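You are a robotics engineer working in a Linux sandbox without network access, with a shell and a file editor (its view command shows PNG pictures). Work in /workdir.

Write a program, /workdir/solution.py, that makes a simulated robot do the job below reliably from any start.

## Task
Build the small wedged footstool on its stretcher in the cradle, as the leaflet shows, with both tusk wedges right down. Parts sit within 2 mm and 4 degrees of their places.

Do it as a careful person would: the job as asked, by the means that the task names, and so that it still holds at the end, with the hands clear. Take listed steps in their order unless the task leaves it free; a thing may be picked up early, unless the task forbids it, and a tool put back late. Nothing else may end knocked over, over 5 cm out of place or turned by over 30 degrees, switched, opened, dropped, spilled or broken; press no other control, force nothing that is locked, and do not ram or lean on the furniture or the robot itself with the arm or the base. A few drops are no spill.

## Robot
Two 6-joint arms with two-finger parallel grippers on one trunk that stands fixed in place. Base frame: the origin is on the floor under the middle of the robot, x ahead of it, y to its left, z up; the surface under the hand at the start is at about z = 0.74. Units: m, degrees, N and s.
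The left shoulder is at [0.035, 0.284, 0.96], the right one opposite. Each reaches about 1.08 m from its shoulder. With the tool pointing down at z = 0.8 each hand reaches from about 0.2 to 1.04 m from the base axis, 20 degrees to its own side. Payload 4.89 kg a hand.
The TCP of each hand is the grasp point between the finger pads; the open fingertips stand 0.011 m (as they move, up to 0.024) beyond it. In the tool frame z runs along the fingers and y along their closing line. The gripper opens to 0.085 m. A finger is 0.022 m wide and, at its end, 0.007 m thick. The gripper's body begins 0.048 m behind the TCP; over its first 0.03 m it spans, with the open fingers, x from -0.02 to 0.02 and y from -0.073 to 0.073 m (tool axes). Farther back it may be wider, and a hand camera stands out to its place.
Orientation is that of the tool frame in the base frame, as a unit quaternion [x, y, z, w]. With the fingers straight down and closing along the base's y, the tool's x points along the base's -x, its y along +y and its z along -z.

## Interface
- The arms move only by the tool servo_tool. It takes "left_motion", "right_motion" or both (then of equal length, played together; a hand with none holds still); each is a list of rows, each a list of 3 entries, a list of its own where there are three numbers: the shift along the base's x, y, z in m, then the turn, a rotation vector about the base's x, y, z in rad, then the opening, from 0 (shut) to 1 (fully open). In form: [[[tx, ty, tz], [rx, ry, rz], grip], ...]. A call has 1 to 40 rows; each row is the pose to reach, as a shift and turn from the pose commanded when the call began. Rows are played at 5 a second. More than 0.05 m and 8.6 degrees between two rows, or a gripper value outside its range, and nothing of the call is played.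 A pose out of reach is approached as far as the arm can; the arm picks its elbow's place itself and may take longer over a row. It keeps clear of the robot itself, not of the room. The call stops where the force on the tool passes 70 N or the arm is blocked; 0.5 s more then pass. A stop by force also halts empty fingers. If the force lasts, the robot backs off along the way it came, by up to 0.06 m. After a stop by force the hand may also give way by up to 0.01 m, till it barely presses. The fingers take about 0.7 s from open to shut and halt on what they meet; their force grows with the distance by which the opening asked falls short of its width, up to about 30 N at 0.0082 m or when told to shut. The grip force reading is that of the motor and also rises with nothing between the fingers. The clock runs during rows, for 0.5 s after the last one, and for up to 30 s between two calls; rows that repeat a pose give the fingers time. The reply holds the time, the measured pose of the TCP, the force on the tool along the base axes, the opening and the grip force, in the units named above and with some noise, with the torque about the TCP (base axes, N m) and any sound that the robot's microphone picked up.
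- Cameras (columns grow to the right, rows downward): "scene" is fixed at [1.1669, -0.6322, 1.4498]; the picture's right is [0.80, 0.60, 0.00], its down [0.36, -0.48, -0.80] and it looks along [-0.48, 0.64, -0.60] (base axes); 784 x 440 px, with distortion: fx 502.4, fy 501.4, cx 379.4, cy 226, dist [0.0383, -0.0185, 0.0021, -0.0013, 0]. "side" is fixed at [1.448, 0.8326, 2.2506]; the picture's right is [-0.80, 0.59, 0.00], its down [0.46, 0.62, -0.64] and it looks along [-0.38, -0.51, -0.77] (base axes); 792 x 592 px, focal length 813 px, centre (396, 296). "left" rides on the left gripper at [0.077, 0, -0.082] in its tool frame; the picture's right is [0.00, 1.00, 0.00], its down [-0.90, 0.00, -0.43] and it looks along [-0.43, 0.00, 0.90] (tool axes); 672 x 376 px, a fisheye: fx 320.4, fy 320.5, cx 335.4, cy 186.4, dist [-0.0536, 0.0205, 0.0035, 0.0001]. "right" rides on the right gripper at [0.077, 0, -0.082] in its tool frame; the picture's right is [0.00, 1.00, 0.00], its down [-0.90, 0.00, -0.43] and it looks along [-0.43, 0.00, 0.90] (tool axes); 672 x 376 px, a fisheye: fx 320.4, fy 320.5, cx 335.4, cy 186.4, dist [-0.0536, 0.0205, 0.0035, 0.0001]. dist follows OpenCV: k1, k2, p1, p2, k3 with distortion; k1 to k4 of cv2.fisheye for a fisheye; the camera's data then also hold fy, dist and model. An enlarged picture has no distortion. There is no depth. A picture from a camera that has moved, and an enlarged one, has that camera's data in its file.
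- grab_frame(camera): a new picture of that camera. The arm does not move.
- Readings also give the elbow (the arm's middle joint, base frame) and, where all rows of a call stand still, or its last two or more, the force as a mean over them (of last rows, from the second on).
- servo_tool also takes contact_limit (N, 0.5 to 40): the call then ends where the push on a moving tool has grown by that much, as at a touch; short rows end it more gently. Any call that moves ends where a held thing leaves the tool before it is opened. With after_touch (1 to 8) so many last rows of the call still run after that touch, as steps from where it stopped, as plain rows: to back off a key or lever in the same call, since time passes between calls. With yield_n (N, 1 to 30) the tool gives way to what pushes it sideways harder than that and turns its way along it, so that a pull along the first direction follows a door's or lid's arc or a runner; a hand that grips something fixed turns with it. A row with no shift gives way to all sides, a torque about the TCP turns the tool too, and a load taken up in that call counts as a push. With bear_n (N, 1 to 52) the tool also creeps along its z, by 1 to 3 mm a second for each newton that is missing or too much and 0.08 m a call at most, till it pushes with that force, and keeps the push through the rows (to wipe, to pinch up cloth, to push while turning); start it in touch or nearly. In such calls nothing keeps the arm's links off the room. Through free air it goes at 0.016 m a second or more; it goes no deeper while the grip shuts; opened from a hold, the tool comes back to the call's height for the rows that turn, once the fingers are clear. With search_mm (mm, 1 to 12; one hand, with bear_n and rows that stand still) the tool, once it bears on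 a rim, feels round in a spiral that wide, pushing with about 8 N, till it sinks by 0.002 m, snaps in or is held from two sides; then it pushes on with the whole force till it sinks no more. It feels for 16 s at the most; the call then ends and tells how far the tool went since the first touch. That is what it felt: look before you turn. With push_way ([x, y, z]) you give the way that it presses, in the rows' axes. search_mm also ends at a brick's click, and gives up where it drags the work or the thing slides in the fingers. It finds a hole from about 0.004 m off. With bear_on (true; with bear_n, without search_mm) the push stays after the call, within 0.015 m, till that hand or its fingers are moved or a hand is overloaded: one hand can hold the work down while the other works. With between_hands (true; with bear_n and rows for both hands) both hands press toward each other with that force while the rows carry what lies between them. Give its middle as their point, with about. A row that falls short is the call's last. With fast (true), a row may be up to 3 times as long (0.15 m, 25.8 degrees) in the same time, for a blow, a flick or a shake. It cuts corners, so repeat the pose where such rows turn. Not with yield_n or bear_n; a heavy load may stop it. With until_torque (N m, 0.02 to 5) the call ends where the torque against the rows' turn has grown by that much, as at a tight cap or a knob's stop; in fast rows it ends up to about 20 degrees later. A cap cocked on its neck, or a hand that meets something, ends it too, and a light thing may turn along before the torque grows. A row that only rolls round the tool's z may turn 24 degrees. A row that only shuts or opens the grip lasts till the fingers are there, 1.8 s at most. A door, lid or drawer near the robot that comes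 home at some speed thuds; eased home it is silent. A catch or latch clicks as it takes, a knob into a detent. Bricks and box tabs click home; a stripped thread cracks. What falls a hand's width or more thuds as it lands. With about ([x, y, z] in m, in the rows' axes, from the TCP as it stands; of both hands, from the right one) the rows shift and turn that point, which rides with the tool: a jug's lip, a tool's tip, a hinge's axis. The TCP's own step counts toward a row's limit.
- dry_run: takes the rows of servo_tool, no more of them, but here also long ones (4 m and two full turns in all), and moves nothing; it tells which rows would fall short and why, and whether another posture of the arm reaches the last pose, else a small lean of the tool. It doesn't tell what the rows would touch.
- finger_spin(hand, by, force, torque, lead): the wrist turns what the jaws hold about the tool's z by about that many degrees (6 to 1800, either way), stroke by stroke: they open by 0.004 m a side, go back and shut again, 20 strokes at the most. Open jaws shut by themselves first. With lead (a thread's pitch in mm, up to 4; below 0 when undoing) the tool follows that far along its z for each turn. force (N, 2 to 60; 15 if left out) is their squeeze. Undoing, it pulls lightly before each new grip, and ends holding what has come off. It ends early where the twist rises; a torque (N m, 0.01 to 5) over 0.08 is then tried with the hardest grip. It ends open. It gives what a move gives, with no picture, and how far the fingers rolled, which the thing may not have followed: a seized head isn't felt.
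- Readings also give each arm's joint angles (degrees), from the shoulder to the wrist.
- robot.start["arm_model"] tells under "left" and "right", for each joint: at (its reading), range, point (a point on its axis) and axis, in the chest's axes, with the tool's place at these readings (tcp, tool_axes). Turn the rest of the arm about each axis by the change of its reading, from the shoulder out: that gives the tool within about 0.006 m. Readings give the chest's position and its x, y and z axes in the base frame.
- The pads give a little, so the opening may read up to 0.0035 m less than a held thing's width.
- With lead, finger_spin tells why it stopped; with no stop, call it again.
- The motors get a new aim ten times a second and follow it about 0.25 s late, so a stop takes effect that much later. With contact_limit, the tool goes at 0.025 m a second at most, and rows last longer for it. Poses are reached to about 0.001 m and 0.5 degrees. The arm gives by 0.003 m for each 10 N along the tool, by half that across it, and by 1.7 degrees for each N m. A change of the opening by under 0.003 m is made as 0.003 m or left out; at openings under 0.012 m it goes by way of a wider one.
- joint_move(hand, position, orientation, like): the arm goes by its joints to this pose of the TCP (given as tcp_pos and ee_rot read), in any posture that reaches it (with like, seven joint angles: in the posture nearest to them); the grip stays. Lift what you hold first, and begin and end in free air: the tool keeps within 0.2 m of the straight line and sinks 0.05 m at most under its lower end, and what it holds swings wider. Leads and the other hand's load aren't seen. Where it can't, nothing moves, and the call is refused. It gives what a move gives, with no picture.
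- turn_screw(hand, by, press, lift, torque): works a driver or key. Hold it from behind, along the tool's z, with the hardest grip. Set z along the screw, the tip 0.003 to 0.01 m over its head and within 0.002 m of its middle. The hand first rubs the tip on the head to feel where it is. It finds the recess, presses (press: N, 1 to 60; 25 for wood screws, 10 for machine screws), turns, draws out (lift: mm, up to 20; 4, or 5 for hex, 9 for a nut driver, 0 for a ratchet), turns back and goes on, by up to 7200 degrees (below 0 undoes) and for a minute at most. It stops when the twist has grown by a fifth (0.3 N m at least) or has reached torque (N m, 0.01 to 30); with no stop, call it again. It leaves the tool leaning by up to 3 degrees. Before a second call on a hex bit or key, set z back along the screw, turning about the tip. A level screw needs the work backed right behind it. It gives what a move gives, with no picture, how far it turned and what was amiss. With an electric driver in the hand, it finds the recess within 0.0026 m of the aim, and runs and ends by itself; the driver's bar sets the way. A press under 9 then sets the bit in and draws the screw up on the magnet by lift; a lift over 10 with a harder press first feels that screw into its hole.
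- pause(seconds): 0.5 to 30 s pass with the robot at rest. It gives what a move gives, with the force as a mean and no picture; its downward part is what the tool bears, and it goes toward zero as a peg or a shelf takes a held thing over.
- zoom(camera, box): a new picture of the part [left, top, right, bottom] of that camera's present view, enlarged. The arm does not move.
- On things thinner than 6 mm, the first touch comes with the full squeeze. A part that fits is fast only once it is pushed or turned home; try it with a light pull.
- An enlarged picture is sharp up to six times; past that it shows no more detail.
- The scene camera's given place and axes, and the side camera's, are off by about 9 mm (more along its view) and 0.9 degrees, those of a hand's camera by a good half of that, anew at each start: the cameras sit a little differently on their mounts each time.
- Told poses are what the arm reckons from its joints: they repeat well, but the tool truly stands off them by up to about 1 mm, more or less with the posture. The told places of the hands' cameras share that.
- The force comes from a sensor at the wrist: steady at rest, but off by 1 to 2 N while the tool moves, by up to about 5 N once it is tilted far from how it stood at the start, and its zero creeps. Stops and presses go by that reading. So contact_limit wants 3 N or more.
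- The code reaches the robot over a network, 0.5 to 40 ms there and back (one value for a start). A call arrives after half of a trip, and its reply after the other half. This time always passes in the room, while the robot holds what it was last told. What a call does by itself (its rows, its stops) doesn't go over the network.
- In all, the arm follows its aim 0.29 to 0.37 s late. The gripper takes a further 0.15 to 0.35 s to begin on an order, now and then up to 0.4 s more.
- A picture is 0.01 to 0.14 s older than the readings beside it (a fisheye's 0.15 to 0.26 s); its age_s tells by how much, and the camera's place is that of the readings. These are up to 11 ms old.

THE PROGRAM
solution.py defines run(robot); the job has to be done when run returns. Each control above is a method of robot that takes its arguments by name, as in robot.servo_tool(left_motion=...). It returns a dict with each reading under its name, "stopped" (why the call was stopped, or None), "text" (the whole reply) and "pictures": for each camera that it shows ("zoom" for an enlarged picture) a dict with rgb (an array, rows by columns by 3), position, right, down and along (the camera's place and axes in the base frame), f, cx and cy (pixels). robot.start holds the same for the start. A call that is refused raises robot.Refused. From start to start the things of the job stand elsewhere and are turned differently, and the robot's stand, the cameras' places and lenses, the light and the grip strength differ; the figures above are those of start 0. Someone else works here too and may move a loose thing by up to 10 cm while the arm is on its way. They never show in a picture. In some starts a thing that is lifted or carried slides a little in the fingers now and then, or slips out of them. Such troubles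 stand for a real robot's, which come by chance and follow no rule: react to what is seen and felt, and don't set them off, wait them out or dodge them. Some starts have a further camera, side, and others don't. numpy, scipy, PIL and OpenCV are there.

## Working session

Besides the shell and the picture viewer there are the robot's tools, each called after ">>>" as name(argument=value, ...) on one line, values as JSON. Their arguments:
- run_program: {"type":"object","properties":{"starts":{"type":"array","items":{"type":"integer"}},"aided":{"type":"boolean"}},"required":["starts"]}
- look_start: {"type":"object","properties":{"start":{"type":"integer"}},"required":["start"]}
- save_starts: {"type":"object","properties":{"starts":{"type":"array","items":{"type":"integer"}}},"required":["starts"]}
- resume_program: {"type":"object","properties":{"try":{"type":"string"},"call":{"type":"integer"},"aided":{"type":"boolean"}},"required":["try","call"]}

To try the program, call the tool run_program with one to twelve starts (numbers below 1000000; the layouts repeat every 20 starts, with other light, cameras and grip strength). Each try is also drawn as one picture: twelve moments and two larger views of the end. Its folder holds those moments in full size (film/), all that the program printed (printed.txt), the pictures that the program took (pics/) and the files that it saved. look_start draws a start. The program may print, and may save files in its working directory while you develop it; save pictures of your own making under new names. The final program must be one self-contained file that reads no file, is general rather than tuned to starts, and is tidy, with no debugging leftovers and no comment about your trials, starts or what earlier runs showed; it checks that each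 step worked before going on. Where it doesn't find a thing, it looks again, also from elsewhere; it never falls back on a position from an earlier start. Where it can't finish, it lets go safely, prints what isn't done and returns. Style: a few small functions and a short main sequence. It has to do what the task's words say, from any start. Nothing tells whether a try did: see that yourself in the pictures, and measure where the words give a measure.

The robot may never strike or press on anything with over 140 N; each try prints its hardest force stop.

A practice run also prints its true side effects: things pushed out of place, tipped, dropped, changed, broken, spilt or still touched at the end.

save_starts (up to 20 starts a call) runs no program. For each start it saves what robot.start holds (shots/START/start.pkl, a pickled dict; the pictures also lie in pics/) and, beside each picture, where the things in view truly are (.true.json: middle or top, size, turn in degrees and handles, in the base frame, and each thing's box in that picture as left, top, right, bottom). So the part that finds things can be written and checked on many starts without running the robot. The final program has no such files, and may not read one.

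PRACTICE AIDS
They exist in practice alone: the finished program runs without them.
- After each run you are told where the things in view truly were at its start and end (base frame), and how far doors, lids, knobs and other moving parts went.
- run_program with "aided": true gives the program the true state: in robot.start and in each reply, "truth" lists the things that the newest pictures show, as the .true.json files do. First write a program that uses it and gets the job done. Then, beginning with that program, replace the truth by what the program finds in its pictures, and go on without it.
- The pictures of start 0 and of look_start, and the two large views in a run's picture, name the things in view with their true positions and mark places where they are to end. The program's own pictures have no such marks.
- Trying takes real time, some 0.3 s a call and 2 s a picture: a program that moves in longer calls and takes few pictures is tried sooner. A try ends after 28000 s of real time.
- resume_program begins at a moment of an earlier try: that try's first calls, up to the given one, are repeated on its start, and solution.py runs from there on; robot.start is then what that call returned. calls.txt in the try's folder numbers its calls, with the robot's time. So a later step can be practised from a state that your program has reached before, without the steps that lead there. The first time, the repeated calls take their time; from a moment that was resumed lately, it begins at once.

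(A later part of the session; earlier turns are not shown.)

```bash
cd /workdir && ls . src dev runs && wc -l src/*.py && cat src/70_handle.py
```

```text
.:
__pycache__
dev
pics
runs
shots
solution.py
src
start0
tmp

dev:
build.sh
ed.py
lg.sh
off.py
ortho.py
pics.sh
rec.py
sheet.py
t1.py
t2.py
t3.py
t4.py
trace.py
x_base.py
x_survey.py

runs:
002_start0
003_start0
004_start0
005_start0
006_start0
007_start10
007_start11
007_start2
007_start5
007_start6
007_start8
008_start4
009_start4
010_start21
010_start22
010_start23
010_start24
010_start25
010_start26
010_start27
010_start28
010_start29
010_start30
010_start41
010_start44
011_start0
012_start0
012_start4

src:
10_geometry.py
20_models.py
30_vision.py
40_arm.py
50_space.py
60_find.py
70_handle.py
80_job.py
  161 src/10_geometry.py
   96 src/20_models.py
  240 src/30_vision.py
  102 src/40_arm.py
  127 src/50_space.py
  104 src/60_find.py
  176 src/70_handle.py
  161 src/80_job.py
 1167 total
# ---------------------------------------------------------------- handling

Goal = namedtuple('Goal', 'base offset cost drop slant', defaults=(0, 0, 0))
Plan = namedtuple('Plan', 'cost part arm grasp goal')
STAND_OFF = shift(z=-60)
IN_HAND = leeway(4, 0.3, 4, 0.5, 5, 0.5)


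class Planner:
    """Chooses arm and grasp for taking a part to a goal: a pose on a base, above which it may be let go by
    the goal's drop (mm)."""

    def __init__(self, shop, part):
        self.shop, self.part = shop, part
        self.holds = list(product(shop.arms, GRASPS[part.shape]))
        self.tight, self.roomy = shop.relief(1, but=part), shop.relief(6, but=part)

    def costs(self, at, drop=0, wanted=None):
        """What each arm and grasp costs with the part at this pose; infinite where it can't be held so."""
        costs = np.full(len(self.holds), np.inf)
        for arm in self.shop.arms:
            chosen = np.array([i for i, hold in enumerate(self.holds) if hold[0] is arm
                               and (wanted is None or wanted[i]) and (at @ hold[1].at)[2, 2] < -0.45], int)
            tools = at @ np.reshape([self.holds[i][1].at for i in chosen], (-1, 4, 4))
            reached = self.shop.allows(arm, tools) & self.shop.allows(arm, tools @ STAND_OFF)
            for i, tool, strain in zip(chosen[reached], tools[reached], arm.posture(tools[reached])[1]):
                grasp = self.holds[i][1]
                short = self.shortfall(tool, grasp.width) / MM
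                if short <= drop:
                    costs[i] = grasp.cost / 2 + 60 * (1 + tool[2, 2]) + 30 * strain + 2 * short
        return costs

    def shortfall(self, tool, width):
        """How far above this pose the hand has to stay when it comes, shuts on this width, opens and leaves."""
        shut, opened = (hand_shape(round(width) + slack).cloud for slack in (0, SLACK))
        return max(self.tight.lift(tool[None], np.vstack([shut, opened]))[0],
                   self.roomy.lift(np.array([tool, tool @ STAND_OFF]), opened[opened[:, 2] < -0.04]).max())

    def cheapest(self, start, goals):
        """The cheapest plan for going straight to one of the goals, given the costs at the start."""
        plans = []
        for goal in goals:
            at = goal.base.at @ goal.offset
            distance, angle = apart(self.part.at, at)
            costs = start + self.costs(at, goal.drop, np.isfinite(start)) + goal.cost + distance / 20 + angle / 10
            costs += RNG.uniform(0, 4 * self.shop.mishaps, len(costs))
            plans += [Plan(cost, self.part, *hold, goal) for cost, hold in zip(costs, self.holds) if cost < np.inf]
        for plan in sorted(plans, key=lambda plan: plan.cost)[:20]:
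            tools = (at @ plan.grasp.at for at in (self.part.at, plan.goal.base.at @ plan.goal.offset))
            if self.carrying(plan.arm, plan.grasp, *tools):
                return plan
        return None

    def carrying(self, arm, grasp, start, target):
        """A low path for the hand with the part in it, ending just above the target."""
        cloud = np.vstack([hand_shape(round(grasp.width)).cloud, apply(inv(grasp.at), self.part.shape.cloud)])
        return route(self.shop, arm, start, target, cloud, self.roomy, 8)

    def carry(self, arm, target):
        path = self.carrying(arm, Grasp(inv(self.part.at), arm.gap, 0), arm.tool, target)
        if not path:
            raise Mishap(f'there is no free way for the {self.part.name}')
        arm.move(*path, speed=45)

    def resting_places(self):
        """Poses in which the part rests on the free stretches of the jig that are nearest to it."""
        jig, crowded = self.shop.jig, self.shop.relief(20, but=self.part)
        spots = [shift(x, y) for x in (-90, -20, 40, 110) for y in range(-350, 351, 70)]
        spots.sort(key=lambda spot: apart(jig.at @ spot, self.part.at)[0] + 1000 * abs(spot[1, 3]))
        for side, yaw in product(RESTS[self.part.shape], range(0, 360, 45)):
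            lying = turn(z=yaw) @ side
            offsets = np.array(spots) @ pose(-Z * apply(lying, self.part.shape.corners)[:, 2].min()) @ lying
            free = crowded.lift(jig.at @ shift(z=21) @ offsets, self.part.shape.edges) == 0
            free &= (np.abs(apply(offsets, self.part.shape.corners)[..., :2]) < [0.185, 0.44]).all((1, 2))
            yield from offsets[free][:8:2]

    def plan(self, goals):
        """The next move toward one of the goals: straight there, or to where the part can be taken anew."""
        start = self.costs(self.part.at)
        direct = self.cheapest(start, goals)
        if direct or np.isinf(start).all():
            return direct
        final = np.min([self.costs(goal.base.at @ goal.offset, goal.drop) + goal.cost for goal in goals], axis=0)
        stops = []
        for offset in self.resting_places():
            at = self.shop.jig.at @ offset
            if np.isfinite(self.costs(at, 0, np.isfinite(start))).any():
                onward = (self.costs(at, 0, np.isfinite(final)) + final).min()
                stops.append(Goal(self.shop.jig, offset, min(onward, 1000)))
        return self.cheapest(start, stops)


RESTS = {END: [turn(), turn(y=90), turn(y=-90)], SEAT: [turn(), turn(x=180)], STRETCHER: SIDES_UP[:4],
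         WEDGE: [turn(x=85), turn(x=-85), turn(y=80), turn(y=-90)]}


def glance(shop, arm, shape, *poses):
    """A picture, from where the hand is, that takes in the shape at these poses."""
    return [shop.view(arm, *ball_round(np.vstack(apply(np.array(poses), shape.corners)), 20))]


def take(shop, arm, part, grasp):
    """Shuts the hand on the part, once a last look has shown it to be still there."""
    travel(shop, arm, part.at @ grasp.at @ STAND_OFF)
    if not track(glance(shop, arm, part.shape, part.at), part, shop.known, STILL):
        raise Mishap(f'the {part.name} has moved')
    arm.grip(grasp.width + SLACK)
    arm.move(part.at @ grasp.at @ shift(z=-45), part.at @ grasp.at, speed=25, touch=6)
    if apart(arm.tool, part.at @ grasp.at)[0] > 3:
        arm.move(arm.tool @ shift(z=-40), speed=40)
        raise Mishap(f'the fingers met something before they were round the {part.name}')
    arm.grip(0)
    if abs(arm.gap - grasp.width + 1) > 3:
        arm.grip(arm.gap + SLACK)
        raise Mishap(f'the fingers did not shut squarely on the {part.name}')
    held = inv(arm.tool) @ part.at
    part.at, part.holder = nudged(held, step_between(held, inv(grasp.at)) * [0, 1, 0, 1, 0, 1]), arm


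def release(arm, part):
    """Opens the hand a little and draws it back."""
    part.at, part.holder = arm.tool @ part.at, None
    arm.grip(arm.gap + SLACK)
    arm.move(arm.tool @ shift(z=-35), speed=50)


def sight(shop, arm, part, goal):
    """Notes how the part lies in the hand, and where the goal's base is in the same picture."""
    views = glance(shop, arm, part.shape, arm.tool @ part.at, goal.base.at @ goal.offset)
    if part.shape is WEDGE:
        best_fit(views, part, shop.known, [part.at, part.at @ turn(z=180)], IN_HAND / 3)
    track(views, part, shop.known, IN_HAND)
    fit(views, {part: IN_HAND / 3, goal.base: leeway(0.5, 0.5, 0.2, 0.01, 0.01, 0.1)}, shop.known, (1.5, 0.8))


def lower(shop, planner, arm, part, goal):
    """Lowers the held part onto its goal by feel, a little to one side if it lands too high; tells if it is down."""
    for attempt in range(6):
        sight(shop, arm, part, goal)
        place = scattered(goal.base.at @ goal.offset, leeway(1, 1, 0, 0, 0, 0) * attempt / 3, 1)[0]
        target, rise = place @ inv(part.at), Z + place[:3, 0] * goal.slant
        if apart(arm.tool, target)[1] > 30:
            break
        above = pose(rise * (arm.tool[2, 3] - target[2, 3])) @ target
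        target = pose(rise * min(planner.shortfall(target, arm.gap), goal.drop * MM)) @ target
        arm.move(above, speed=25)
        arm.move(shift(z=0 if goal.drop else -6) @ target, speed=12, touch=6 + attempt)
        if arm.tool[2, 3] - target[2, 3] < 5 * MM:
            return True
        arm.move(shift(z=1) @ above, speed=25)
    return False


def bring(shop, parts, goals):
    """Makes the next move that takes one of the parts toward one of the goals; puts it back if it won't go."""
    for arm in shop.arms:
        travel(shop, arm, arm.rest)
    planners = {part: Planner(shop, part) for part in parts}
    plans = [plan for plan in (planner.plan(goals) for planner in planners.values()) if plan]
    if not plans:
        raise Mishap(f'the {parts[0].name} cannot be taken where it lies')
    _, part, arm, grasp, goal = min(plans, key=lambda plan: plan.cost)
    planner, base = planners[part], [goal.base] * (goal.base is not shop.jig)
    if base:
        inspect(shop, arm, base, 2)
    inspect(shop, arm, [part], 2)
    take(shop, arm, part, grasp)
    origin = arm.tool
    planner.carry(arm, goal.base.at @ goal.offset @ inv(part.at))
    if not lower(shop, planner, arm, part, goal):
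        planner.carry(arm, origin)
        raise Mishap(f'the {part.name} does not go down')
    release(arm, part)
    inspect(shop, arm, [part] + base)
```

```bash
cd /workdir && cat src/80_job.py src/60_find.py
```

```text
# ---------------------------------------------------------------- the job

FINGERS_DOWN = shift(z=fingertip(0)) @ turn(x=180)


def misfit(part, place):
    """How far the part is from this pose: along the pose's axes (mm), and turned (degrees)."""
    at = part.shape.like(part.at, place)
    return np.r_[np.abs((inv(place) @ at)[:3, 3]) / MM, apart(place, at)[1]]


def sits(part, place):
    error = misfit(part, place)
    return np.linalg.norm(error[:3]) < 1.8 and error[3] < 3.5


def mounted(shop):
    """The stretcher and the parts that are on it."""
    return [part for part in shop.parts if apart(part.at, shop.stretcher.at)[0] < 125]


def back_stretcher(shop, arm, tenon):
    """Sets shut fingers where this tenon's tip belongs, so that the stretcher can't slide that way."""
    cradle = shop.jig.at @ CRADLE
    stop = cradle @ tenon @ shift(139, 0, -8) @ FINGERS_DOWN
    arm.grip(0)
    travel(shop, arm, stop @ shift(x=8 + apart(cradle, shop.stretcher.at)[0]))
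    arm.move(stop, speed=15, touch=12)
    if (inv(cradle @ tenon) @ shop.stretcher.at)[0, 3] > MM:
        shop.stretcher.at = cradle


def slide_on(shop, end, side):
    """Slides an end that stands before its tenon up to the shoulder, while the other hand backs the stretcher."""
    arm, helper = shop.arms[side], shop.arms[1 - side]
    inspect(shop, arm, [end, shop.stretcher], 2)
    end.at = END.like(end.at, shop.stretcher.at @ TENONS[side])
    take(shop, arm, end, min(GRASPS[END], key=lambda grasp: grasp.cost + (end.at @ grasp.at)[0, 0]))
    back_stretcher(shop, helper, TENONS[1 - side])
    height = (arm.tool @ end.at)[2, 3] + 0.8 * MM
    for attempt in range(5):
        sight(shop, arm, end, Goal(shop.stretcher, HOMES[END][side]))
        axis = shop.stretcher.at @ TENONS[side] @ shift(y=RNG.normal() * attempt / 3)
        start, home = (axis @ pose(X * (inv(axis) @ at)[0, 3]) @ turn(y=0.6)
                       for at in (arm.tool @ end.at, shop.jig.at @ CRADLE @ HOMES[END][side] @ shift(-2.5)))
        start[2, 3] = home[2, 3] = height
        arm.move(start @ inv(end.at), speed=15)
        arm.move(home @ inv(end.at), speed=12, touch=9 + 3 * attempt)
        if apart(arm.tool @ end.at, home)[0] < 7:
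            break
        arm.move(start @ inv(end.at), speed=25)
    end.at, shop.stretcher.at = end.at @ shift(2), shop.jig.at @ CRADLE
    release(arm, end)
    helper.move(helper.tool @ shift(x=8), speed=25)
    inspect(shop, arm, mounted(shop))


def drive_wedge(shop, wedge, side):
    """Presses a wedge that is in its slot right down, with shut fingers."""
    arm, home = shop.arms[side], shop.stretcher.at @ HOMES[WEDGE][side]
    top = home @ shift(5, 0, 33.5) @ FINGERS_DOWN
    travel(shop, shop.other(arm), shop.other(arm).rest)
    arm.grip(0)
    travel(shop, arm, shift(z=misfit(wedge, home)[2] + 10) @ top)
    arm.move(shift(z=-7) @ top, speed=10, touch=10)
    if arm.tool[2, 3] - top[2, 3] < 2 * MM:
        wedge.at = home
        shop.driven.add(wedge)
    arm.move(shift(z=15) @ arm.tool, speed=40)
    inspect(shop, arm, mounted(shop))


def end_goals(shop, sides):
    """Where an end is stood before it is slid on: in line with a free tenon, just off its tip."""
    along = (inv(shop.jig.at @ CRADLE) @ shop.stretcher.at)[0, 3] / MM
    return [Goal(shop.jig, CRADLE @ shift(np.clip(along, -30, 30)) @ HOMES[END][side] @ shift(63) @ symmetry)
            for side in sides for symmetry in END.symmetries]


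def wedge_goals(shop, sides):
    """The free slots and, for a wedge that has to be taken anew, the holder's free pockets."""
    pockets = [pocket @ turn(z=yaw) for pocket in RACKS[WEDGE] for yaw in (0, 180)
               if all(apart(wedge.at, shop.jig.at @ pocket)[0] > 20 for wedge in shop.wedges)]
    return ([Goal(shop.stretcher, HOMES[WEDGE][side] @ shift(1, 0, 1), 0, 32, 0.055) for side in sides]
            + [Goal(shop.jig, pocket @ shift(z=1), 150, 20, 0.055) for pocket in pockets])


def pair_step(shop, parts, started, goals, finish):
    """The next step for a pair of like parts; one that is within the started misfit of a home only wants finishing."""
    homes = [shop.stretcher.at @ home for home in HOMES[parts[0].shape]]
    sides = {part: side for part in parts for side in (0, 1) if (misfit(part, homes[side]) < started).all()}
    loose = [part for part in parts if part not in sides]
    stray = [part for part in loose if all(misfit(part, shop.jig.at @ rack).max() > 15 for rack in RACKS[part.shape])]
    unfinished = [part for part, side in sides.items()
                  if not sits(part, homes[side]) or part in shop.wedges and part not in shop.driven]
    if unfinished and not stray:
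        part = max(unfinished, key=lambda part: misfit(part, homes[sides[part]]).max())
        return partial(finish, shop, part, sides[part])
    return loose and partial(bring, shop, stray or loose, goals(shop, {0, 1} - set(sides.values())))


def single_step(shop, part, base, offset):
    return partial(bring, shop, [part], [Goal(base, offset @ symmetry) for symmetry in part.shape.symmetries])


def open_steps(shop):
    """What is still to be done, in the leaflet's order, each with the call that does it next."""
    cradled = (misfit(shop.stretcher, shop.jig.at @ CRADLE) < [30, 3, 10, 12]).all()
    seated = sits(shop.seat, shop.stretcher.at @ HOMES[SEAT][0])
    steps = {'the stretcher': not cradled and single_step(shop, shop.stretcher, shop.jig, CRADLE),
             'the ends': pair_step(shop, shop.ends, [90, 8, 4, 8], end_goals, slide_on),
             'the wedges': pair_step(shop, shop.wedges, [8, 4, 38, 20], wedge_goals, drive_wedge),
             'the seat': not seated and single_step(shop, shop.seat, shop.stretcher, HOMES[SEAT][0])}
    return {name: step for name, step in steps.items() if step}


def next_step(shop):
    """The first of the open steps; but a seat that is in the way of earlier ones goes back to its rack."""
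    steps = open_steps(shop)
    if set(steps) - {'the seat'} and apart(shop.seat.at, shop.stretcher.at)[0] < 260:
        return single_step(shop, shop.seat, shop.jig, RACKS[SEAT][0])
    return next(iter(steps.values()), None)


def stand_clear(shop):
    """Sets down whatever is held, and takes both hands up and away."""
    for part in shop.parts:
        arm = part.holder
        if arm and arm.gap > 5:
            arm.move(shift(z=-200) @ arm.tool, speed=20, touch=4)
            release(arm, part)
        elif arm:
            part.at, part.holder = arm.tool @ part.at, None
            arm.move(shift(z=60) @ arm.tool, speed=40)
    for arm in shop.arms:
        travel(shop, arm, arm.rest)
        arm.grip(85)


def run(robot):
    shop = Shop(robot)
    surveyed = False
    for _ in range(40):
        try:
            if not surveyed:
                survey(shop)
                surveyed = True
            step = next_step(shop)
            if not step:
                break
            step()
        except Mishap as mishap:
            print(f'Mishap: {mishap}')
            shop.mishaps, surveyed = shop.mishaps + 1, False
            stand_clear(shop)
            if shop.mishaps > MOST_MISHAPS:
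                break
    stand_clear(shop)


MOST_MISHAPS = 2
# ---------------------------------------------------------------- finding things

SIDES_UP = np.array([turn(), turn(x=180), turn(x=90), turn(x=-90), turn(y=90), turn(y=-90)])
JOSTLED = leeway(5, 5, 3, 2, 2, 3)
STILL = leeway(1, 1, 0.5, 0.3, 0.3, 0.5)


def reconcile(shop, views, bodies, arms=()):
    """Fits the bodies, and the arms' cameras, all at once."""
    fit(views, {**dict.fromkeys(bodies, STILL), **dict.fromkeys(arms, MOUNT_PLAY)}, shop.known, (1.5, 0.8))
    for body in bodies:
        body.settle()


def overview(shop):
    """Finds the jig and the leaflet roughly, in wide pictures from high above."""
    views = []
    for arm in shop.arms:
        for ahead, yaw in ((150, 12), (230, 40)):
            above = shift(ahead, -150 * arm.side, 30) @ arm.rest @ turn(z=yaw * arm.side)
            arm.move(scattered(above, leeway(15, 15, 0, 0, 0, 4), 1)[0])
            views.append(shop.view(arm, apply(arm.tool @ arm.mount, Z)[0], 1000))
        arm.move(arm.rest)
    guesses = nudged(shift(800, 0, 752), RNG.uniform(-1, 1, (30000, 6)) * leeway(250, 300, 20, 0, 0, 180))
    shop.jig.at = sift(rating(views, shop.jig), guesses, leeway(15, 15, 6, 0, 0, 2.5), 25)[0]
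    guesses = scattered(shop.jig.at @ shift(-290, 0, -12), leeway(60, 80, 0, 0, 0, 12), 10000)
    shop.leaflet.at = sift(rating(views, shop.leaflet), guesses, leeway(10, 10, 0, 0, 0, 2), 20)[0]
    shop.known = [shop.jig, shop.leaflet]
    return views


def survey(shop):
    """Finds everything: each part where it was last, at first in its rack, or else wherever it has got to."""
    expected = [inv(shop.jig.at) @ part.at for part in shop.parts]
    wide, views = overview(shop), []
    for part, place in zip(shop.parts, expected):
        part.at = shop.jig.at @ place
    for arm in shop.arms:
        half = np.array(box(120, (40 * arm.side, 360 * arm.side), (40,))) * MM
        views += look_round(shop, arm, apply(shop.jig.at, half), 4)
        travel(shop, arm, arm.rest)
    calibrate(wide + views, shop.jig)
    for part, place in zip(shop.parts, expected):
        part.at = shop.jig.at @ place
    shop.known += [part for part in shop.parts if track(views, part, shop.known + shop.parts, JOSTLED)]
    reconcile(shop, views, shop.standing(but=shop.leaflet), shop.arms)
    if any(support([view for view in views if view.arm is arm], shop.jig, shop.known) < SEEN for arm in shop.arms):
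        raise Mishap('the jig was not made out')
    track(wide + views, shop.leaflet, shop.known, leeway(10, 10, 10, 0.01, 0.01, 2))
    for part in shop.parts:
        if part not in shop.known:
            seek(shop, views, part)


def fallen_poses(shop, part, count):
    """Random poses in which the part lies or leans on the jig, most of them near where it was last."""
    poses = SIDES_UP[RNG.integers(len(SIDES_UP), size=count)]
    tipped = RNG.random((count, 1)) < 0.5
    poses = nudged(poses, RNG.uniform(-1, 1, (count, 6)) * np.eye(6)[RNG.integers(3, 5, count)] * tipped)
    poses = nudged(poses, RNG.uniform(-np.pi, np.pi, (count, 1)) * np.eye(6)[5])
    poses[:, :2, 3] = part.at[:2, 3] + RNG.normal(size=(count, 2)) * RNG.choice([0.03, 0.06, 0.15], (count, 1))
    propped = RNG.exponential(0.03, count) * (RNG.random(count) < 0.4)
    poses[:, 2, 3] = shop.jig.at[2, 3] + propped - apply(poses, part.shape.corners)[..., 2].min(1)
    return poses


def search(shop, views, part):
    """Looks for the part among the edges that nothing known explains; tells the support of the best pose."""
    for view in views:
        view.map_edges(shop.known)
    guesses = []
    for at in sift(rating(views, part), fallen_poses(shop, part, 60000), leeway(8, 8, 5, 8, 8, 10), 12):
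        if all(max(apart(at, part.shape.like(other, at))) > 6 for other in guesses):
            guesses.append(at)
    usual = [shop.jig.at @ rack for rack in RACKS[part.shape]]
    usual += [shop.stretcher.at @ home @ shift(z=z) for home in HOMES.get(part.shape, []) for z in (0, 4)]
    vacant = [at for at in guesses[:6] + usual if all(apart(at, body.at)[0] > 12 for body in shop.known)]
    return best_fit(views, part, shop.known, vacant, leeway(3, 3, 3, 5, 5, 5))


def seek(shop, views, part):
    """Finds a part that is not where it was, and makes sure of it from close by."""
    last = part.at
    search(shop, views, part)
    arm = shop.arms[int(part.at[1, 3] > 0)]
    closer = look_round(shop, arm, apply(part.at, part.shape.edges), 3, border=60)
    travel(shop, arm, arm.rest)
    if search(shop, closer, part) < SEEN:
        part.at = last
        raise Mishap(f'the {part.name} was not found')
    part.at = part.shape.like(part.at, shop.jig.at @ RACKS[part.shape][0])
    shop.known.append(part)


def inspect(shop, arm, parts, count=3):
    """Looks closely at the parts and notes where they are."""
    travel(shop, shop.other(arm), shop.other(arm).rest)
    views = look_round(shop, arm, np.vstack([apply(part.at, part.shape.edges) for part in parts]), count)
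    for part in parts:
        if not track(views, part, shop.known, JOSTLED):
            raise Mishap(f'the {part.name} is not where it should be')
    reconcile(shop, views, parts)
```

```bash
cd /workdir && cat src/10_geometry.py src/20_models.py
```

```text
"""Builds the wedged footstool: both ends onto the stretcher, both tusk wedges, then the seat.

Solid models of the parts are fitted to the edges in the cameras' pictures; the same models serve to
choose grasps and paths. Poses are 4 x 4 matrices in metres, the models' corners are in millimetres.
"""
from collections import namedtuple
from functools import cached_property, lru_cache, partial
from itertools import combinations, product

import cv2
import numpy as np
from scipy.ndimage import maximum_filter1d
from scipy.optimize import least_squares
from scipy.spatial import ConvexHull, cKDTree
from scipy.spatial.transform import Rotation

MM = 0.001
X, Y, Z = np.eye(3)
RNG = np.random.default_rng(0)


class Mishap(Exception):
    """A step did not go as it should."""


# ---------------------------------------------------------------- geometry

def pose(place=(0, 0, 0), turn=(0, 0, 0)):
    """The pose with this place and this rotation vector (degrees)."""
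    result = np.eye(4)
    result[:3, :3] = Rotation.from_rotvec(turn, degrees=True).as_matrix()
    result[:3, 3] = place
    return result


def shift(x=0, y=0, z=0):
    return pose(np.array([x, y, z]) * MM)


def turn(x=0, y=0, z=0):
    return pose(turn=(x, y, z))


def inv(at):
    return np.linalg.inv(at)


def apply(at, points):
    """Points carried by one pose, or by each of a stack of poses."""
    return np.atleast_2d(points) @ np.swapaxes(at[..., :3, :3], -1, -2) + at[..., None, :3, 3]


def turn_of(at):
    return Rotation.from_matrix(at[..., :3, :3]).as_rotvec(degrees=True)


def nudged(at, step):
    """The pose shifted by step[:3] (m) and turned about its own origin by step[3:] (rad)."""
    result = np.broadcast_to(at, step.shape[:-1] + (4, 4)).copy()
    result[..., :3, :3] = Rotation.from_rotvec(step[..., 3:]).as_matrix() @ result[..., :3, :3]
    result[..., :3, 3] += step[..., :3]
    return result


def step_between(a, b):
    """The step that nudges pose a to pose b."""
    return np.r_[b[:3, 3] - a[:3, 3], np.radians(turn_of(b @ inv(a)))]


def apart(a, b):
    """Distance (mm) and angle (degrees) between two poses."""
    return np.linalg.norm(a[:3, 3] - b[:3, 3]) / MM, np.linalg.norm(turn_of(inv(a) @ b))


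def levelled(at):
    """The pose turned the least so that one of its axes stands plumb."""
    axis = at[:3, np.abs(at[2, :3]).argmax()]
    hinge = np.cross(axis * np.sign(axis[2]), Z)
    return nudged(at, np.r_[0, 0, 0, unit(hinge) * np.arcsin(np.linalg.norm(hinge))])


def unit(vectors):
    return vectors / (np.linalg.norm(vectors, axis=-1, keepdims=True) + 1e-12)


def leeway(x, y, z, roll, pitch, yaw):
    """How far a pose may be off, from millimetres and degrees."""
    return np.r_[np.array([x, y, z]) * MM, np.radians([roll, pitch, yaw])]


class Shape:
    """A union of convex solids, with points sampled along its edges and over its skin."""

    def __init__(self, solids, spacing, half_turns=''):
        self.symmetries = np.array([np.eye(4)] + [turn(**{axis: 180}) for axis in half_turns])
        self.solids = [np.array(corners, float) * MM for corners in solids]
        hulls = [ConvexHull(corners) for corners in self.solids]
        self.planes = [np.unique(hull.equations.round(8), axis=0) for hull in hulls]
        self.corners = np.vstack(self.solids)
        self.edges, self.tangents = self._sample_edges(spacing * MM)
        runs = np.abs(self.tangents).argmax(1)
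        self.weights = len(runs) / 3 / np.bincount(runs)[runs].clip(len(runs) / 6)
        self.cloud = np.vstack([self.corners, self.edges, self._sample_skin(hulls)])

    def like(self, at, reference):
        """Of the poses in which the shape looks as it does at this one, the nearest to the reference."""
        return min(at @ self.symmetries, key=lambda variant: apart(variant, reference)[1])

    def distance(self, points):
        """Roughly how far outside the shape the points lie; negative inside."""
        return np.min([(points @ p[:, :3].T + p[:, 3]).max(-1) for p in self.planes], axis=0)

    def hides(self, eye, points):
        """Which of the points the shape hides from the eye."""
        hidden = np.zeros(len(points), bool)
        for planes in self.planes:
            start = planes[:, :3] @ eye + planes[:, 3] + 0.05 * MM
            rate = (points - eye) @ planes[:, :3].T + 1e-12
            enters = np.where(rate < 0, -start / rate, 0).max(1, initial=0)
            leaves = np.where(rate > 0, -start / rate, 1).min(1, initial=1)
            hidden |= enters < leaves
        return hidden

    @cached_property
    def aspects(self):
        """For each of the DIRECTIONS, a choice of the edge points that show from there."""
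        shown = [np.flatnonzero(~self.hides(2 * way, self.edges)) for way in DIRECTIONS]
        shares = [np.cumsum(self.weights[points]) / self.weights[points].sum() for points in shown]
        return np.array([points[np.searchsorted(share, np.arange(0.5, 80) / 80)] for points, share in zip(shown, shares)])

    def _sample_edges(self, spacing):
        points, tangents = [], []
        for corners, planes in zip(self.solids, self.planes):
            on_face = np.abs(corners @ planes[:, :3].T + planes[:, 3]).T < 1e-6
            for first, second in combinations(on_face, 2):
                shared = np.unique(corners[first & second], axis=0)
                if len(shared) > 1:
                    run = shared[-1] - shared[0]
                    count = int(np.linalg.norm(run) / spacing + 0.5)
                    points += [shared[0] + run * (i + 0.5) / count for i in range(count)]
                    tangents += [run / max(count, 1)] * count
        points, tangents = np.array(points), np.array(tangents)
        across = unit(np.cross(tangents, [0.31, 0.53, 0.79]))
        angles = np.linspace(0, np.pi, 8, endpoint=False)[:, None, None]
        ring = 0.05 * MM * (np.cos(angles) * across + np.sin(angles) * unit(np.cross(tangents, across)))
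        ahead, behind = self.distance(points + ring) < 0, self.distance(points - ring) < 0
        crease = (ahead == behind).any(0) & ~(ahead & behind).all(0)
        return points[crease], tangents[crease]

    @staticmethod
    def _sample_skin(hulls, count=1000):
        triangles = np.vstack([hull.points[hull.simplices] for hull in hulls])
        sides = triangles[:, 1:] - triangles[:, :1]
        areas = np.linalg.norm(np.cross(sides[:, 0], sides[:, 1]), axis=1)
        drawn = RNG.choice(len(areas), count, p=areas / areas.sum())
        return np.einsum('nk,nkd->nd', RNG.dirichlet([1, 1, 1], count), triangles[drawn])


DIRECTIONS = unit(np.array([way for way in product((-3, -1, 1, 3), repeat=3) if max(np.abs(way)) == 3]))


# ---------------------------------------------------------------- models

def box(x, y, z):
    """Corners of a box; each extent is a tuple of bounds or a half width."""
    return list(product(*[(-e, e) if np.isscalar(e) else e for e in (x, y, z)]))


def mirrored(axis, *solids):
    flip = np.where(np.arange(3) == axis, -1, 1)
    return [np.array(solid) * sign for solid in solids for sign in (1, flip)]


STRETCHER = Shape([box(75, 12, 24)] + mirrored(
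    0, box((75, 92), 12, 15), *mirrored(1, box((92, 111), (4.5, 12), 15)),
    box((111, 124), 12, 15) + box((128,), 11, 12)), spacing=3, half_turns='xyz')
END = Shape([box(9, 12.5, (-50, -13.5)), box(9, 12.5, (17.5, 56))] + mirrored(
    1, box(9, (12.5, 30), (-50, 56)), box(9, (30, 60), (-74, 56)),
    box(9, (23, 45), (56, 71)) + box(7, (25, 43), (74,))), spacing=4, half_turns='z')
SEAT = Shape(mirrored(1, box(45, (19, 62), 8)) + mirrored(
    0, box((45, 74.5), 62, 8), box((93.5, 120), 62, 8), box((74.5, 93.5), 22.5, 8),
    *mirrored(1, box((74.5, 93.5), (45.5, 62), 8))), spacing=4, half_turns='xyz')
WEDGE = Shape([box(9.4, 8, (13.5, 33.5)),
               box((-9.4, 7.3), 4, (13.5,)) + box((-9.4, 1.9), 4, (-29.5,)) + box((-7.9, 0), 2.5, (-33.5,))], spacing=2)
JIG = Shape([box(170, 430, (-12, 0)),
             box((-46.5, 6.5), 45, (0, 52)), box((-46.5, -32.5), 45, (52, 74)), box((-7.5, 6.5), 45, (52, 74)),
             box((64, 96), (-318, -204), (0, 50)),
             box((-145, -15), (-282.5, -274.5), (0, 14)), box((-145, -15), (-255.5, -247.5), (0, 14)),
             box((-122.5, -114.5), (225, 355), (0, 14)), box((-95.5, -87.5), (225, 355), (0, 14)),
             box((-10, 100), (230, 240), (0, 12)), box((-10, 100), (350, 360), (0, 12))], spacing=8)
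LEAFLET = Shape([box((93, 96), 210, (1,)) + box((-47, -44), 210, (265,)), box(96, 210, (0, 1))], spacing=12)

# Where the parts lie on the jig when the kit is laid out, and where they belong on the stretcher (right, left).
CRADLE = shift(-20, 0, 76) @ turn(z=90)
RACKS = {STRETCHER: [CRADLE], END: [shift(-80, -265, 74) @ turn(z=90), shift(-105, 290, 74)],
         SEAT: [shift(45, 295, 20) @ turn(z=90)], WEDGE: [shift(80, y, 36.5) @ turn(z=90) for y in (-290.5, -230.5)]}
TENONS = [turn(z=180), turn()]
HOMES = {END: [tenon @ shift(84, 0, -2) for tenon in TENONS], SEAT: [shift(0, 0, 62)],
         WEDGE: [tenon @ shift(102.5, 0, 1.5) for tenon in TENONS]}


def fingertip(gap):
    """How far the fingertips stand beyond the TCP at this opening (mm)."""
    return np.sqrt(57 ** 2 - (gap / 2 - 5) ** 2) * 0.92 - 28.5


@lru_cache
def hand_shape(gap, with_camera=True):
    """Gripper, wrist and camera in the tool frame, at this opening (whole mm)."""
    pad, tip = gap / 2, fingertip(gap)
    finger = [box(11, (pad, pad + 7.5), (tip - 38, tip - 3)) + box(8, (pad, pad + 7.5), (tip,)),
              box(7.5, (pad + 7.5, pad + 13), (tip - 7,)) + box(7.5, (pad + 7.5, pad + 18), (tip - 38,)),
              box(18, (pad + 1, pad + 30), (tip - 36,)) + box(20, (4, 58 + gap * 0.18), (-48, -78))]
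    wrist = [(44 * np.cos(a), 44 * np.sin(a), z) for a in np.arange(8) * np.pi / 4 for z in (-78, -290)]
    body = [box(20, 40, (-48, -78)), box((-62, -20), 22, (-72, -120)), wrist]
    return Shape(mirrored(1, *finger) + body + [box((55, 102), 20, (-78, -135))] * with_camera, spacing=4)


Grasp = namedtuple('Grasp', 'at width cost')
SLACK = 10


def grasps(point, closing, pointing, width, depths, leans, cost):
    """Grasps that close along one axis of a part and reach past the point along another, leaning about the first.
    Those that are listed first, and have the camera on the side of closing x pointing, cost least."""
    frame = pose(np.array(point) * MM, turn_of(np.column_stack([np.cross(closing, pointing), closing, pointing])))
    return [Grasp(frame @ turn(y=lean) @ turn(z=flip) @ shift(z=depth - fingertip(width)), width,
                  cost + abs(lean) / 4 + flip / 15 + 2 * (depths[0] - depth))
            for depth in depths for lean in {*leans, *np.negative(leans)} for flip in (0, 180)]


def usable(shape, *kinds):
    """The grasps at which the open hand is clear of the part, on all its like sides."""
    return [grasp._replace(at=symmetry @ grasp.at) for grasp in sum(kinds, [])
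            if shape.distance(apply(grasp.at, hand_shape(round(grasp.width) + SLACK).cloud)).min() > MM
            for symmetry in shape.symmetries]


GRASPS = {
    END: usable(END, grasps((0, 0, 45), X, -Z, 18, [15], [0], 0),
                grasps((0, 42, 45), X, unit(-Y - Z), 18, [12], [0, 20, 40], 15),
                grasps((0, 48, 0), X, -Y, 18, [12], [0, 20, 40], 15),
                grasps((0, 45, -58), X, unit(Z - Y), 18, [12], [0, 20, 40], 25),
                grasps((0, 36.2, 2), Y, X, 47.5, [7], [0, 15, 165, 180], 15),
                grasps((0, 34, 65), Y, -Z, 22, [3, 1], [35, 45, 55], 30),
                grasps((0, 45, -62), Y, X, 30, [7, 3], [0, 30, 150, 180], 50)),
    WEDGE: usable(WEDGE, grasps((5, 0, 23.5), -Y, -Z, 16, [7.5], [0, 10, 17, 24, 31], 0),
                  grasps((0, 0, 23.5), -Y, -Z, 16, [6, 3, 0], [0, 20, 35, 45, 55, 70, 90, 110, 130], 15),
                  grasps((0, 0, 23.5), X, -Z, 18.7, [6, 3, 0], [0, 20, 35, 45, 55, 70, 90, 110, 130], 15)),
    SEAT: usable(SEAT, grasps((0, 40.5, 0), Y, -Z, 43, [8, 6, 3], [0, 15, 30], 0),
                 grasps((0, 50, 0), Z, -Y, 16, [14], [0, 25, 50], 30),
                 grasps((108, 0, 0), Z, -X, 16, [14], [0, 25, 50], 50)),
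    STRETCHER: usable(STRETCHER, grasps((0, 0, 14), Y, -Z, 24, [12], [0, 20, 40], 0),
                      grasps((0, 0, 0), Z, Y, 48, [10], [0, 20, 40], 10)),
}
```

```bash
cd /workdir && cat src/40_arm.py src/50_space.py
```

```text
# ---------------------------------------------------------------- arms

class Arm:
    """An arm with its gripper and its camera; side is 1 on the left and -1 on the right."""
    UPPER, FORE, OFFSET, WRIST, HAND = 0.425, 0.392, 0.134, 0.1, 0.242

    def __init__(self, robot, name, side):
        self.robot, self.name, self.side = robot, name, side
        self.base = np.add(robot.start['chest position'], robot.start['arm_model'][name]['point'][0])
        self.read(robot.start)
        self.lens = robot.grab_frame(camera=name)['pictures'][name]
        self.mount, self.mount_error = inv(self.tool) @ camera_pose(self.lens), np.zeros(6)
        self.opening = min(self.gap / 85, 1)
        self.rest = pose(self.base + [0.47, 0, 0.14], (0, 180, 0))

    def read(self, reply):
        turned = Rotation.from_quat(reply[f'{self.name}_ee_rot']).as_rotvec(degrees=True)
        self.tool = pose(reply[f'{self.name}_tcp_pos'], turned)
        self.gap = max(reply[f'{self.name}_finger_gap'] / MM, 0)
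        self.force = np.array(reply[f'{self.name}_wrist_force'])

    def play(self, steps, **options):
        """Plays one call's rows and tells why it stopped, if it did."""
        rows = [[list(step[:3]), list(step[3:]), self.opening] for step in steps]
        reply = self.robot.servo_tool(**{f'{self.name}_motion': rows}, **options)
        self.read(reply)
        return reply['stopped']

    def move(self, *path, speed=200, touch=None):
        """Goes through the poses at up to this speed (mm/s). Tells whether a touch of so many newtons ended it."""
        poses = [self.tool]
        for target in path:
            last, (distance, angle) = poses[-1], apart(poses[-1], target)
            count = int(max(distance * 5 / speed, angle / min(8, speed / 10))) + 1
            poses += [nudged(last, step_between(last, target) * (k + 1) / count) for k in range(count)]
        poses += poses[-1:] * 2
        for first in range(0, len(poses) - 1, 22):
            steps = [step_between(poses[first], target) for target in poses[first + 1:first + 23]]
            stopped = self.play(steps, **({'contact_limit': touch} if touch else {}))
            if stopped and (not touch or 'left the tool' in stopped):
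                raise Mishap(stopped)
            if stopped:
                return True
        return False

    def grip(self, gap):
        """Drives the fingers to this gap (mm)."""
        if self.opening != min(gap / 85, 1):
            self.opening = min(gap / 85, 1)
            self.play(np.zeros((3, 6)))

    def picture(self, target, radius):
        """An enlarged picture of what lies within this radius (mm) of the target."""
        ray = apply(inv(self.tool @ self.mount), target)[0]
        extent = np.array(self.lens['rgb'].shape[1::-1])
        middle = [self.lens['cx'], self.lens['cy']] + self.lens['f'] * unit(ray[:2]) * np.arccos(unit(ray)[2])
        middle = np.clip(middle, 60, extent - 60)
        half = np.clip(self.lens['f'] * np.arctan(radius * MM / np.linalg.norm(ray)), 56, 240)
        half = np.minimum(half, np.minimum(middle, extent - middle))
        corners = [int(edge) for edge in (*middle - half, *middle + half)]
        return self.robot.zoom(camera=self.name, box=corners)['pictures']['zoom']

    def wrist_axes(self, places, pointing):
        """For TCPs and the ways that the fingers point: the wrist, the elbow's axis and the middle wrist joint's."""
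        wrist = places - self.HAND * pointing
        x, y, _ = (wrist - self.base).T
        heading = np.arctan2(y, x) + self.side * np.arcsin(np.minimum(self.OFFSET / np.hypot(x, y), 1))
        across = np.stack([-np.sin(heading), np.cos(heading), 0 * heading], -1)
        return wrist, across, unit(np.cross(pointing, across))

    def roll(self, tools):
        """The angle (degrees) of the last joint at these poses of the tool."""
        ahead = self.wrist_axes(tools[:, :3, 3], tools[:, :3, 2])[2]
        return np.degrees(np.arctan2((ahead * tools[:, :3, 1]).sum(1), -(ahead * tools[:, :3, 0]).sum(1)))

    def posture(self, tools):
        """For poses of the tool: points along the arm's links, and how much of its range it needs (1 is all)."""
        wrist, across, ahead = self.wrist_axes(tools[:, :3, 3], tools[:, :3, 2])
        inward = -self.side * self.OFFSET * across
        span = wrist - self.WRIST * ahead - inward - self.base
        length = np.linalg.norm(span, axis=1, keepdims=True)
        along = np.minimum((self.UPPER ** 2 - self.FORE ** 2 + length ** 2) / (2 * length), self.UPPER)
        elbow = self.base + unit(span) * along + np.cross(unit(span), across) * np.sqrt(self.UPPER ** 2 - along ** 2)
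        joints = [self.base + inward, elbow + inward, elbow, self.base + span, self.base + span + inward, wrist]
        links = np.hstack([np.linspace(a, b, 8, axis=1) for a, b in zip(joints, joints[1:])])
        sideways = np.abs((across * tools[:, :3, 2]).sum(1))
        return links, np.max([length[:, 0] / 0.806, np.abs(self.roll(tools)) / 165, sideways / 0.9], axis=0)

    def way(self, start, target, spacing):
        """Poses in a straight line from start to target, turning the way that the last joint allows."""
        rolls = self.roll(np.array([start, target]))
        distance, angle = apart(start, target)
        count = int(max(distance, 5 * angle, 5 * np.ptp(rolls)) / spacing) + 2
        places, pointing = (np.linspace(start[:3, k], target[:3, k], count) for k in (3, 2))
        pointing, roll = unit(pointing), np.radians(np.linspace(*rolls, count))[:, None]
        ahead = self.wrist_axes(places, pointing)[2]
        x = -np.cos(roll) * ahead - np.sin(roll) * np.cross(pointing, ahead)
        tools = np.tile(np.eye(4), (count, 1, 1))
        tools[:, :3] = np.stack([x, np.cross(pointing, x), pointing, places], -1)
        return tools


# ---------------------------------------------------------------- the workplace

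class Relief:
    """A height map of the table and of bodies on it, all grown by a margin (mm)."""

    def __init__(self, jig, bodies, margin):
        self.origin = jig.at[:2, 3] - 0.7
        self.heights = np.full((1400, 1400), jig.at[2, 3] + (margin - 12) * MM, np.float32)
        for body in bodies:
            for corners, planes in zip(body.shape.solids, body.shape.planes):
                corners, (a, b, c, d) = apply(body.at, corners), (planes @ inv(body.at)).T
                low, high = self.cells(corners.min(0) - margin * MM), self.cells(corners.max(0) + margin * MM) + 1
                x, y = (self.origin[k] + np.arange(low[k], high[k]) * MM for k in (0, 1))
                crossing = (margin * MM - d - a * x[:, None, None] - b * y[:, None]) / (c + 1e-9)
                top, bottom = crossing[..., c > -1e-9].min(2), crossing[..., c < -1e-9].max(2)
                patch = self.heights[low[0]:high[0], low[1]:high[1]]
                patch[:] = np.maximum(patch, np.where(top > bottom, top, 0))

    def cells(self, points):
        return np.clip((points[..., :2] - self.origin) / MM + 0.5, 0, 1399).astype(int)

    def lift(self, poses, cloud):
        """How far a cloud of points has to be raised from each of the poses to be clear."""
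        lifts = [np.zeros(0)]
        for first in range(0, len(poses), 100):
            points = apply(poses[first:first + 100], cloud)
            cells = self.cells(points)
            lifts.append((self.heights[cells[..., 0], cells[..., 1]] - points[..., 2]).max(1, initial=0))
        return np.concatenate(lifts)


class Shop:
    """The arms and the things, and which of the things are known to be where they are thought to be."""

    def __init__(self, robot):
        self.arms = [Arm(robot, 'right', -1), Arm(robot, 'left', 1)]
        self.jig, self.leaflet = Body('jig', JIG, np.eye(4)), Body('leaflet', LEAFLET)
        self.stretcher, self.seat = Body('stretcher', STRETCHER), Body('seat', SEAT)
        self.ends = [Body('end', END) for _ in range(2)]
        self.wedges = [Body('wedge', WEDGE) for _ in range(2)]
        self.parts = [self.stretcher, *self.ends, self.seat, *self.wedges]
        for part, rack in zip(self.parts, sum(RACKS.values(), [])):
            part.at = rack
        self.known, self.driven, self.mishaps = [], set(), 0

    def standing(self, but=None):
        return [body for body in self.known if body is not but and not body.holder]

    def relief(self, margin, but=None):
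        return Relief(self.jig, self.standing(but), margin)

    def other(self, arm):
        return self.arms[arm is self.arms[0]]

    def allows(self, arm, tools):
        """Which poses of the tool the arm reaches with its links clear of the things and of the other arm."""
        links, strain = arm.posture(tools)
        other = self.other(arm)
        things = cKDTree(np.vstack([apply(body.at, body.shape.cloud) for body in self.standing()]))
        limb = cKDTree(np.vstack([other.posture(other.tool[None])[0][0], apply(other.tool, [0, 0, -0.12])]))
        near = [np.isfinite(tree.query(links, distance_upper_bound=gap)[0]).any(1)
                for tree, gap in ((things, 0.07), (limb, 0.15))]
        return (strain < 1) & ~near[0] & ~near[1]

    def view(self, arm, target, radius):
        return View(arm, arm.picture(target, radius), self.arms)


def route(shop, arm, start, target, cloud, relief, spacing):
    """A path that rises just enough for the cloud to clear the relief; None if the arm can't follow it."""
    way = arm.way(start, target, spacing)
    needed = way[:, 2, 3] + maximum_filter1d(relief.lift(way, cloud), 3)
    needed = np.minimum(np.maximum.accumulate(needed), np.maximum.accumulate(needed[::-1])[::-1])
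    for extra in (0, 0.03, 0.06, 0.1):
        way[:, 2, 3] = needed + extra
        if shop.allows(arm, way[1:-1]).all():
            return list(way)
    return None


def travel(shop, arm, target):
    """Takes an empty hand to the target, well clear of everything."""
    for margin in (30, 15, 8):
        if max(apart(arm.tool, target)) > 2:
            path = route(shop, arm, arm.tool, target, hand_shape(round(arm.gap)).cloud, shop.relief(margin), margin)
            if path:
                arm.move(*path, target)
    if max(apart(arm.tool, target)) > 4:
        raise Mishap(f'the {arm.name} hand did not get where it should')


def ball_round(points, border):
    """Centre and radius (mm) of a ball that holds the points with this border."""
    centre = (points.min(0) + points.max(0)) / 2
    return centre, np.linalg.norm(points - centre, axis=1).max() / MM + border


def viewpoints(shop, arm, target):
    """Poses of the tool above everything on the table from which its camera has the target in plain sight."""
    tools = np.array([turn(z=yaw) @ turn(y=180 + lean) for yaw in range(0, 360, 20) for lean in (-15, 0, 20)])
    sight = tools[:, :3, :3] @ unit(np.array([-3, 0, 4]))
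    offset = tools[:, :3, :3] @ arm.mount[:3, 3]
    height = shop.jig.at[2, 3] + 0.29 + offset[:, 2:] - target[2]
    tools[:, :3, 3] = target + sight * height / sight[:, 2:] - offset
    return tools[shop.allows(arm, tools) & (shop.relief(20).lift(tools, hand_shape(85).cloud) == 0)]


def look_round(shop, arm, points, count, border=25):
    """Pictures of the points from several sides, chosen so that few of the points are hidden."""
    target, radius = ball_round(points, border)
    tools = viewpoints(shop, arm, target)
    eyes = (tools @ arm.mount)[:, :3, 3]
    points = points[::len(points) // 100 + 1]
    hidden = [[body.shape.hides(eye, apply(inv(body.at), points)) for eye in apply(inv(body.at), eyes)]
              for body in shop.standing()]
    merit = 1.02 - np.any(hidden, axis=0).mean(-1)
    views = []
    for _ in range(min(count, len(tools))):
        detour = np.abs(arm.roll(tools) - arm.roll(arm.tool[None]))
        best = np.argmax(merit * RNG.uniform(0.9, 1, len(tools)) / (1 + detour / 150))
        travel(shop, arm, tools[best])
        arm.grip(85)
        views.append(shop.view(arm, target, radius))
        merit *= np.minimum(np.linalg.norm(unit(eyes - target) - unit(eyes[best] - target), axis=1), 0.8) ** 2
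    return views
```

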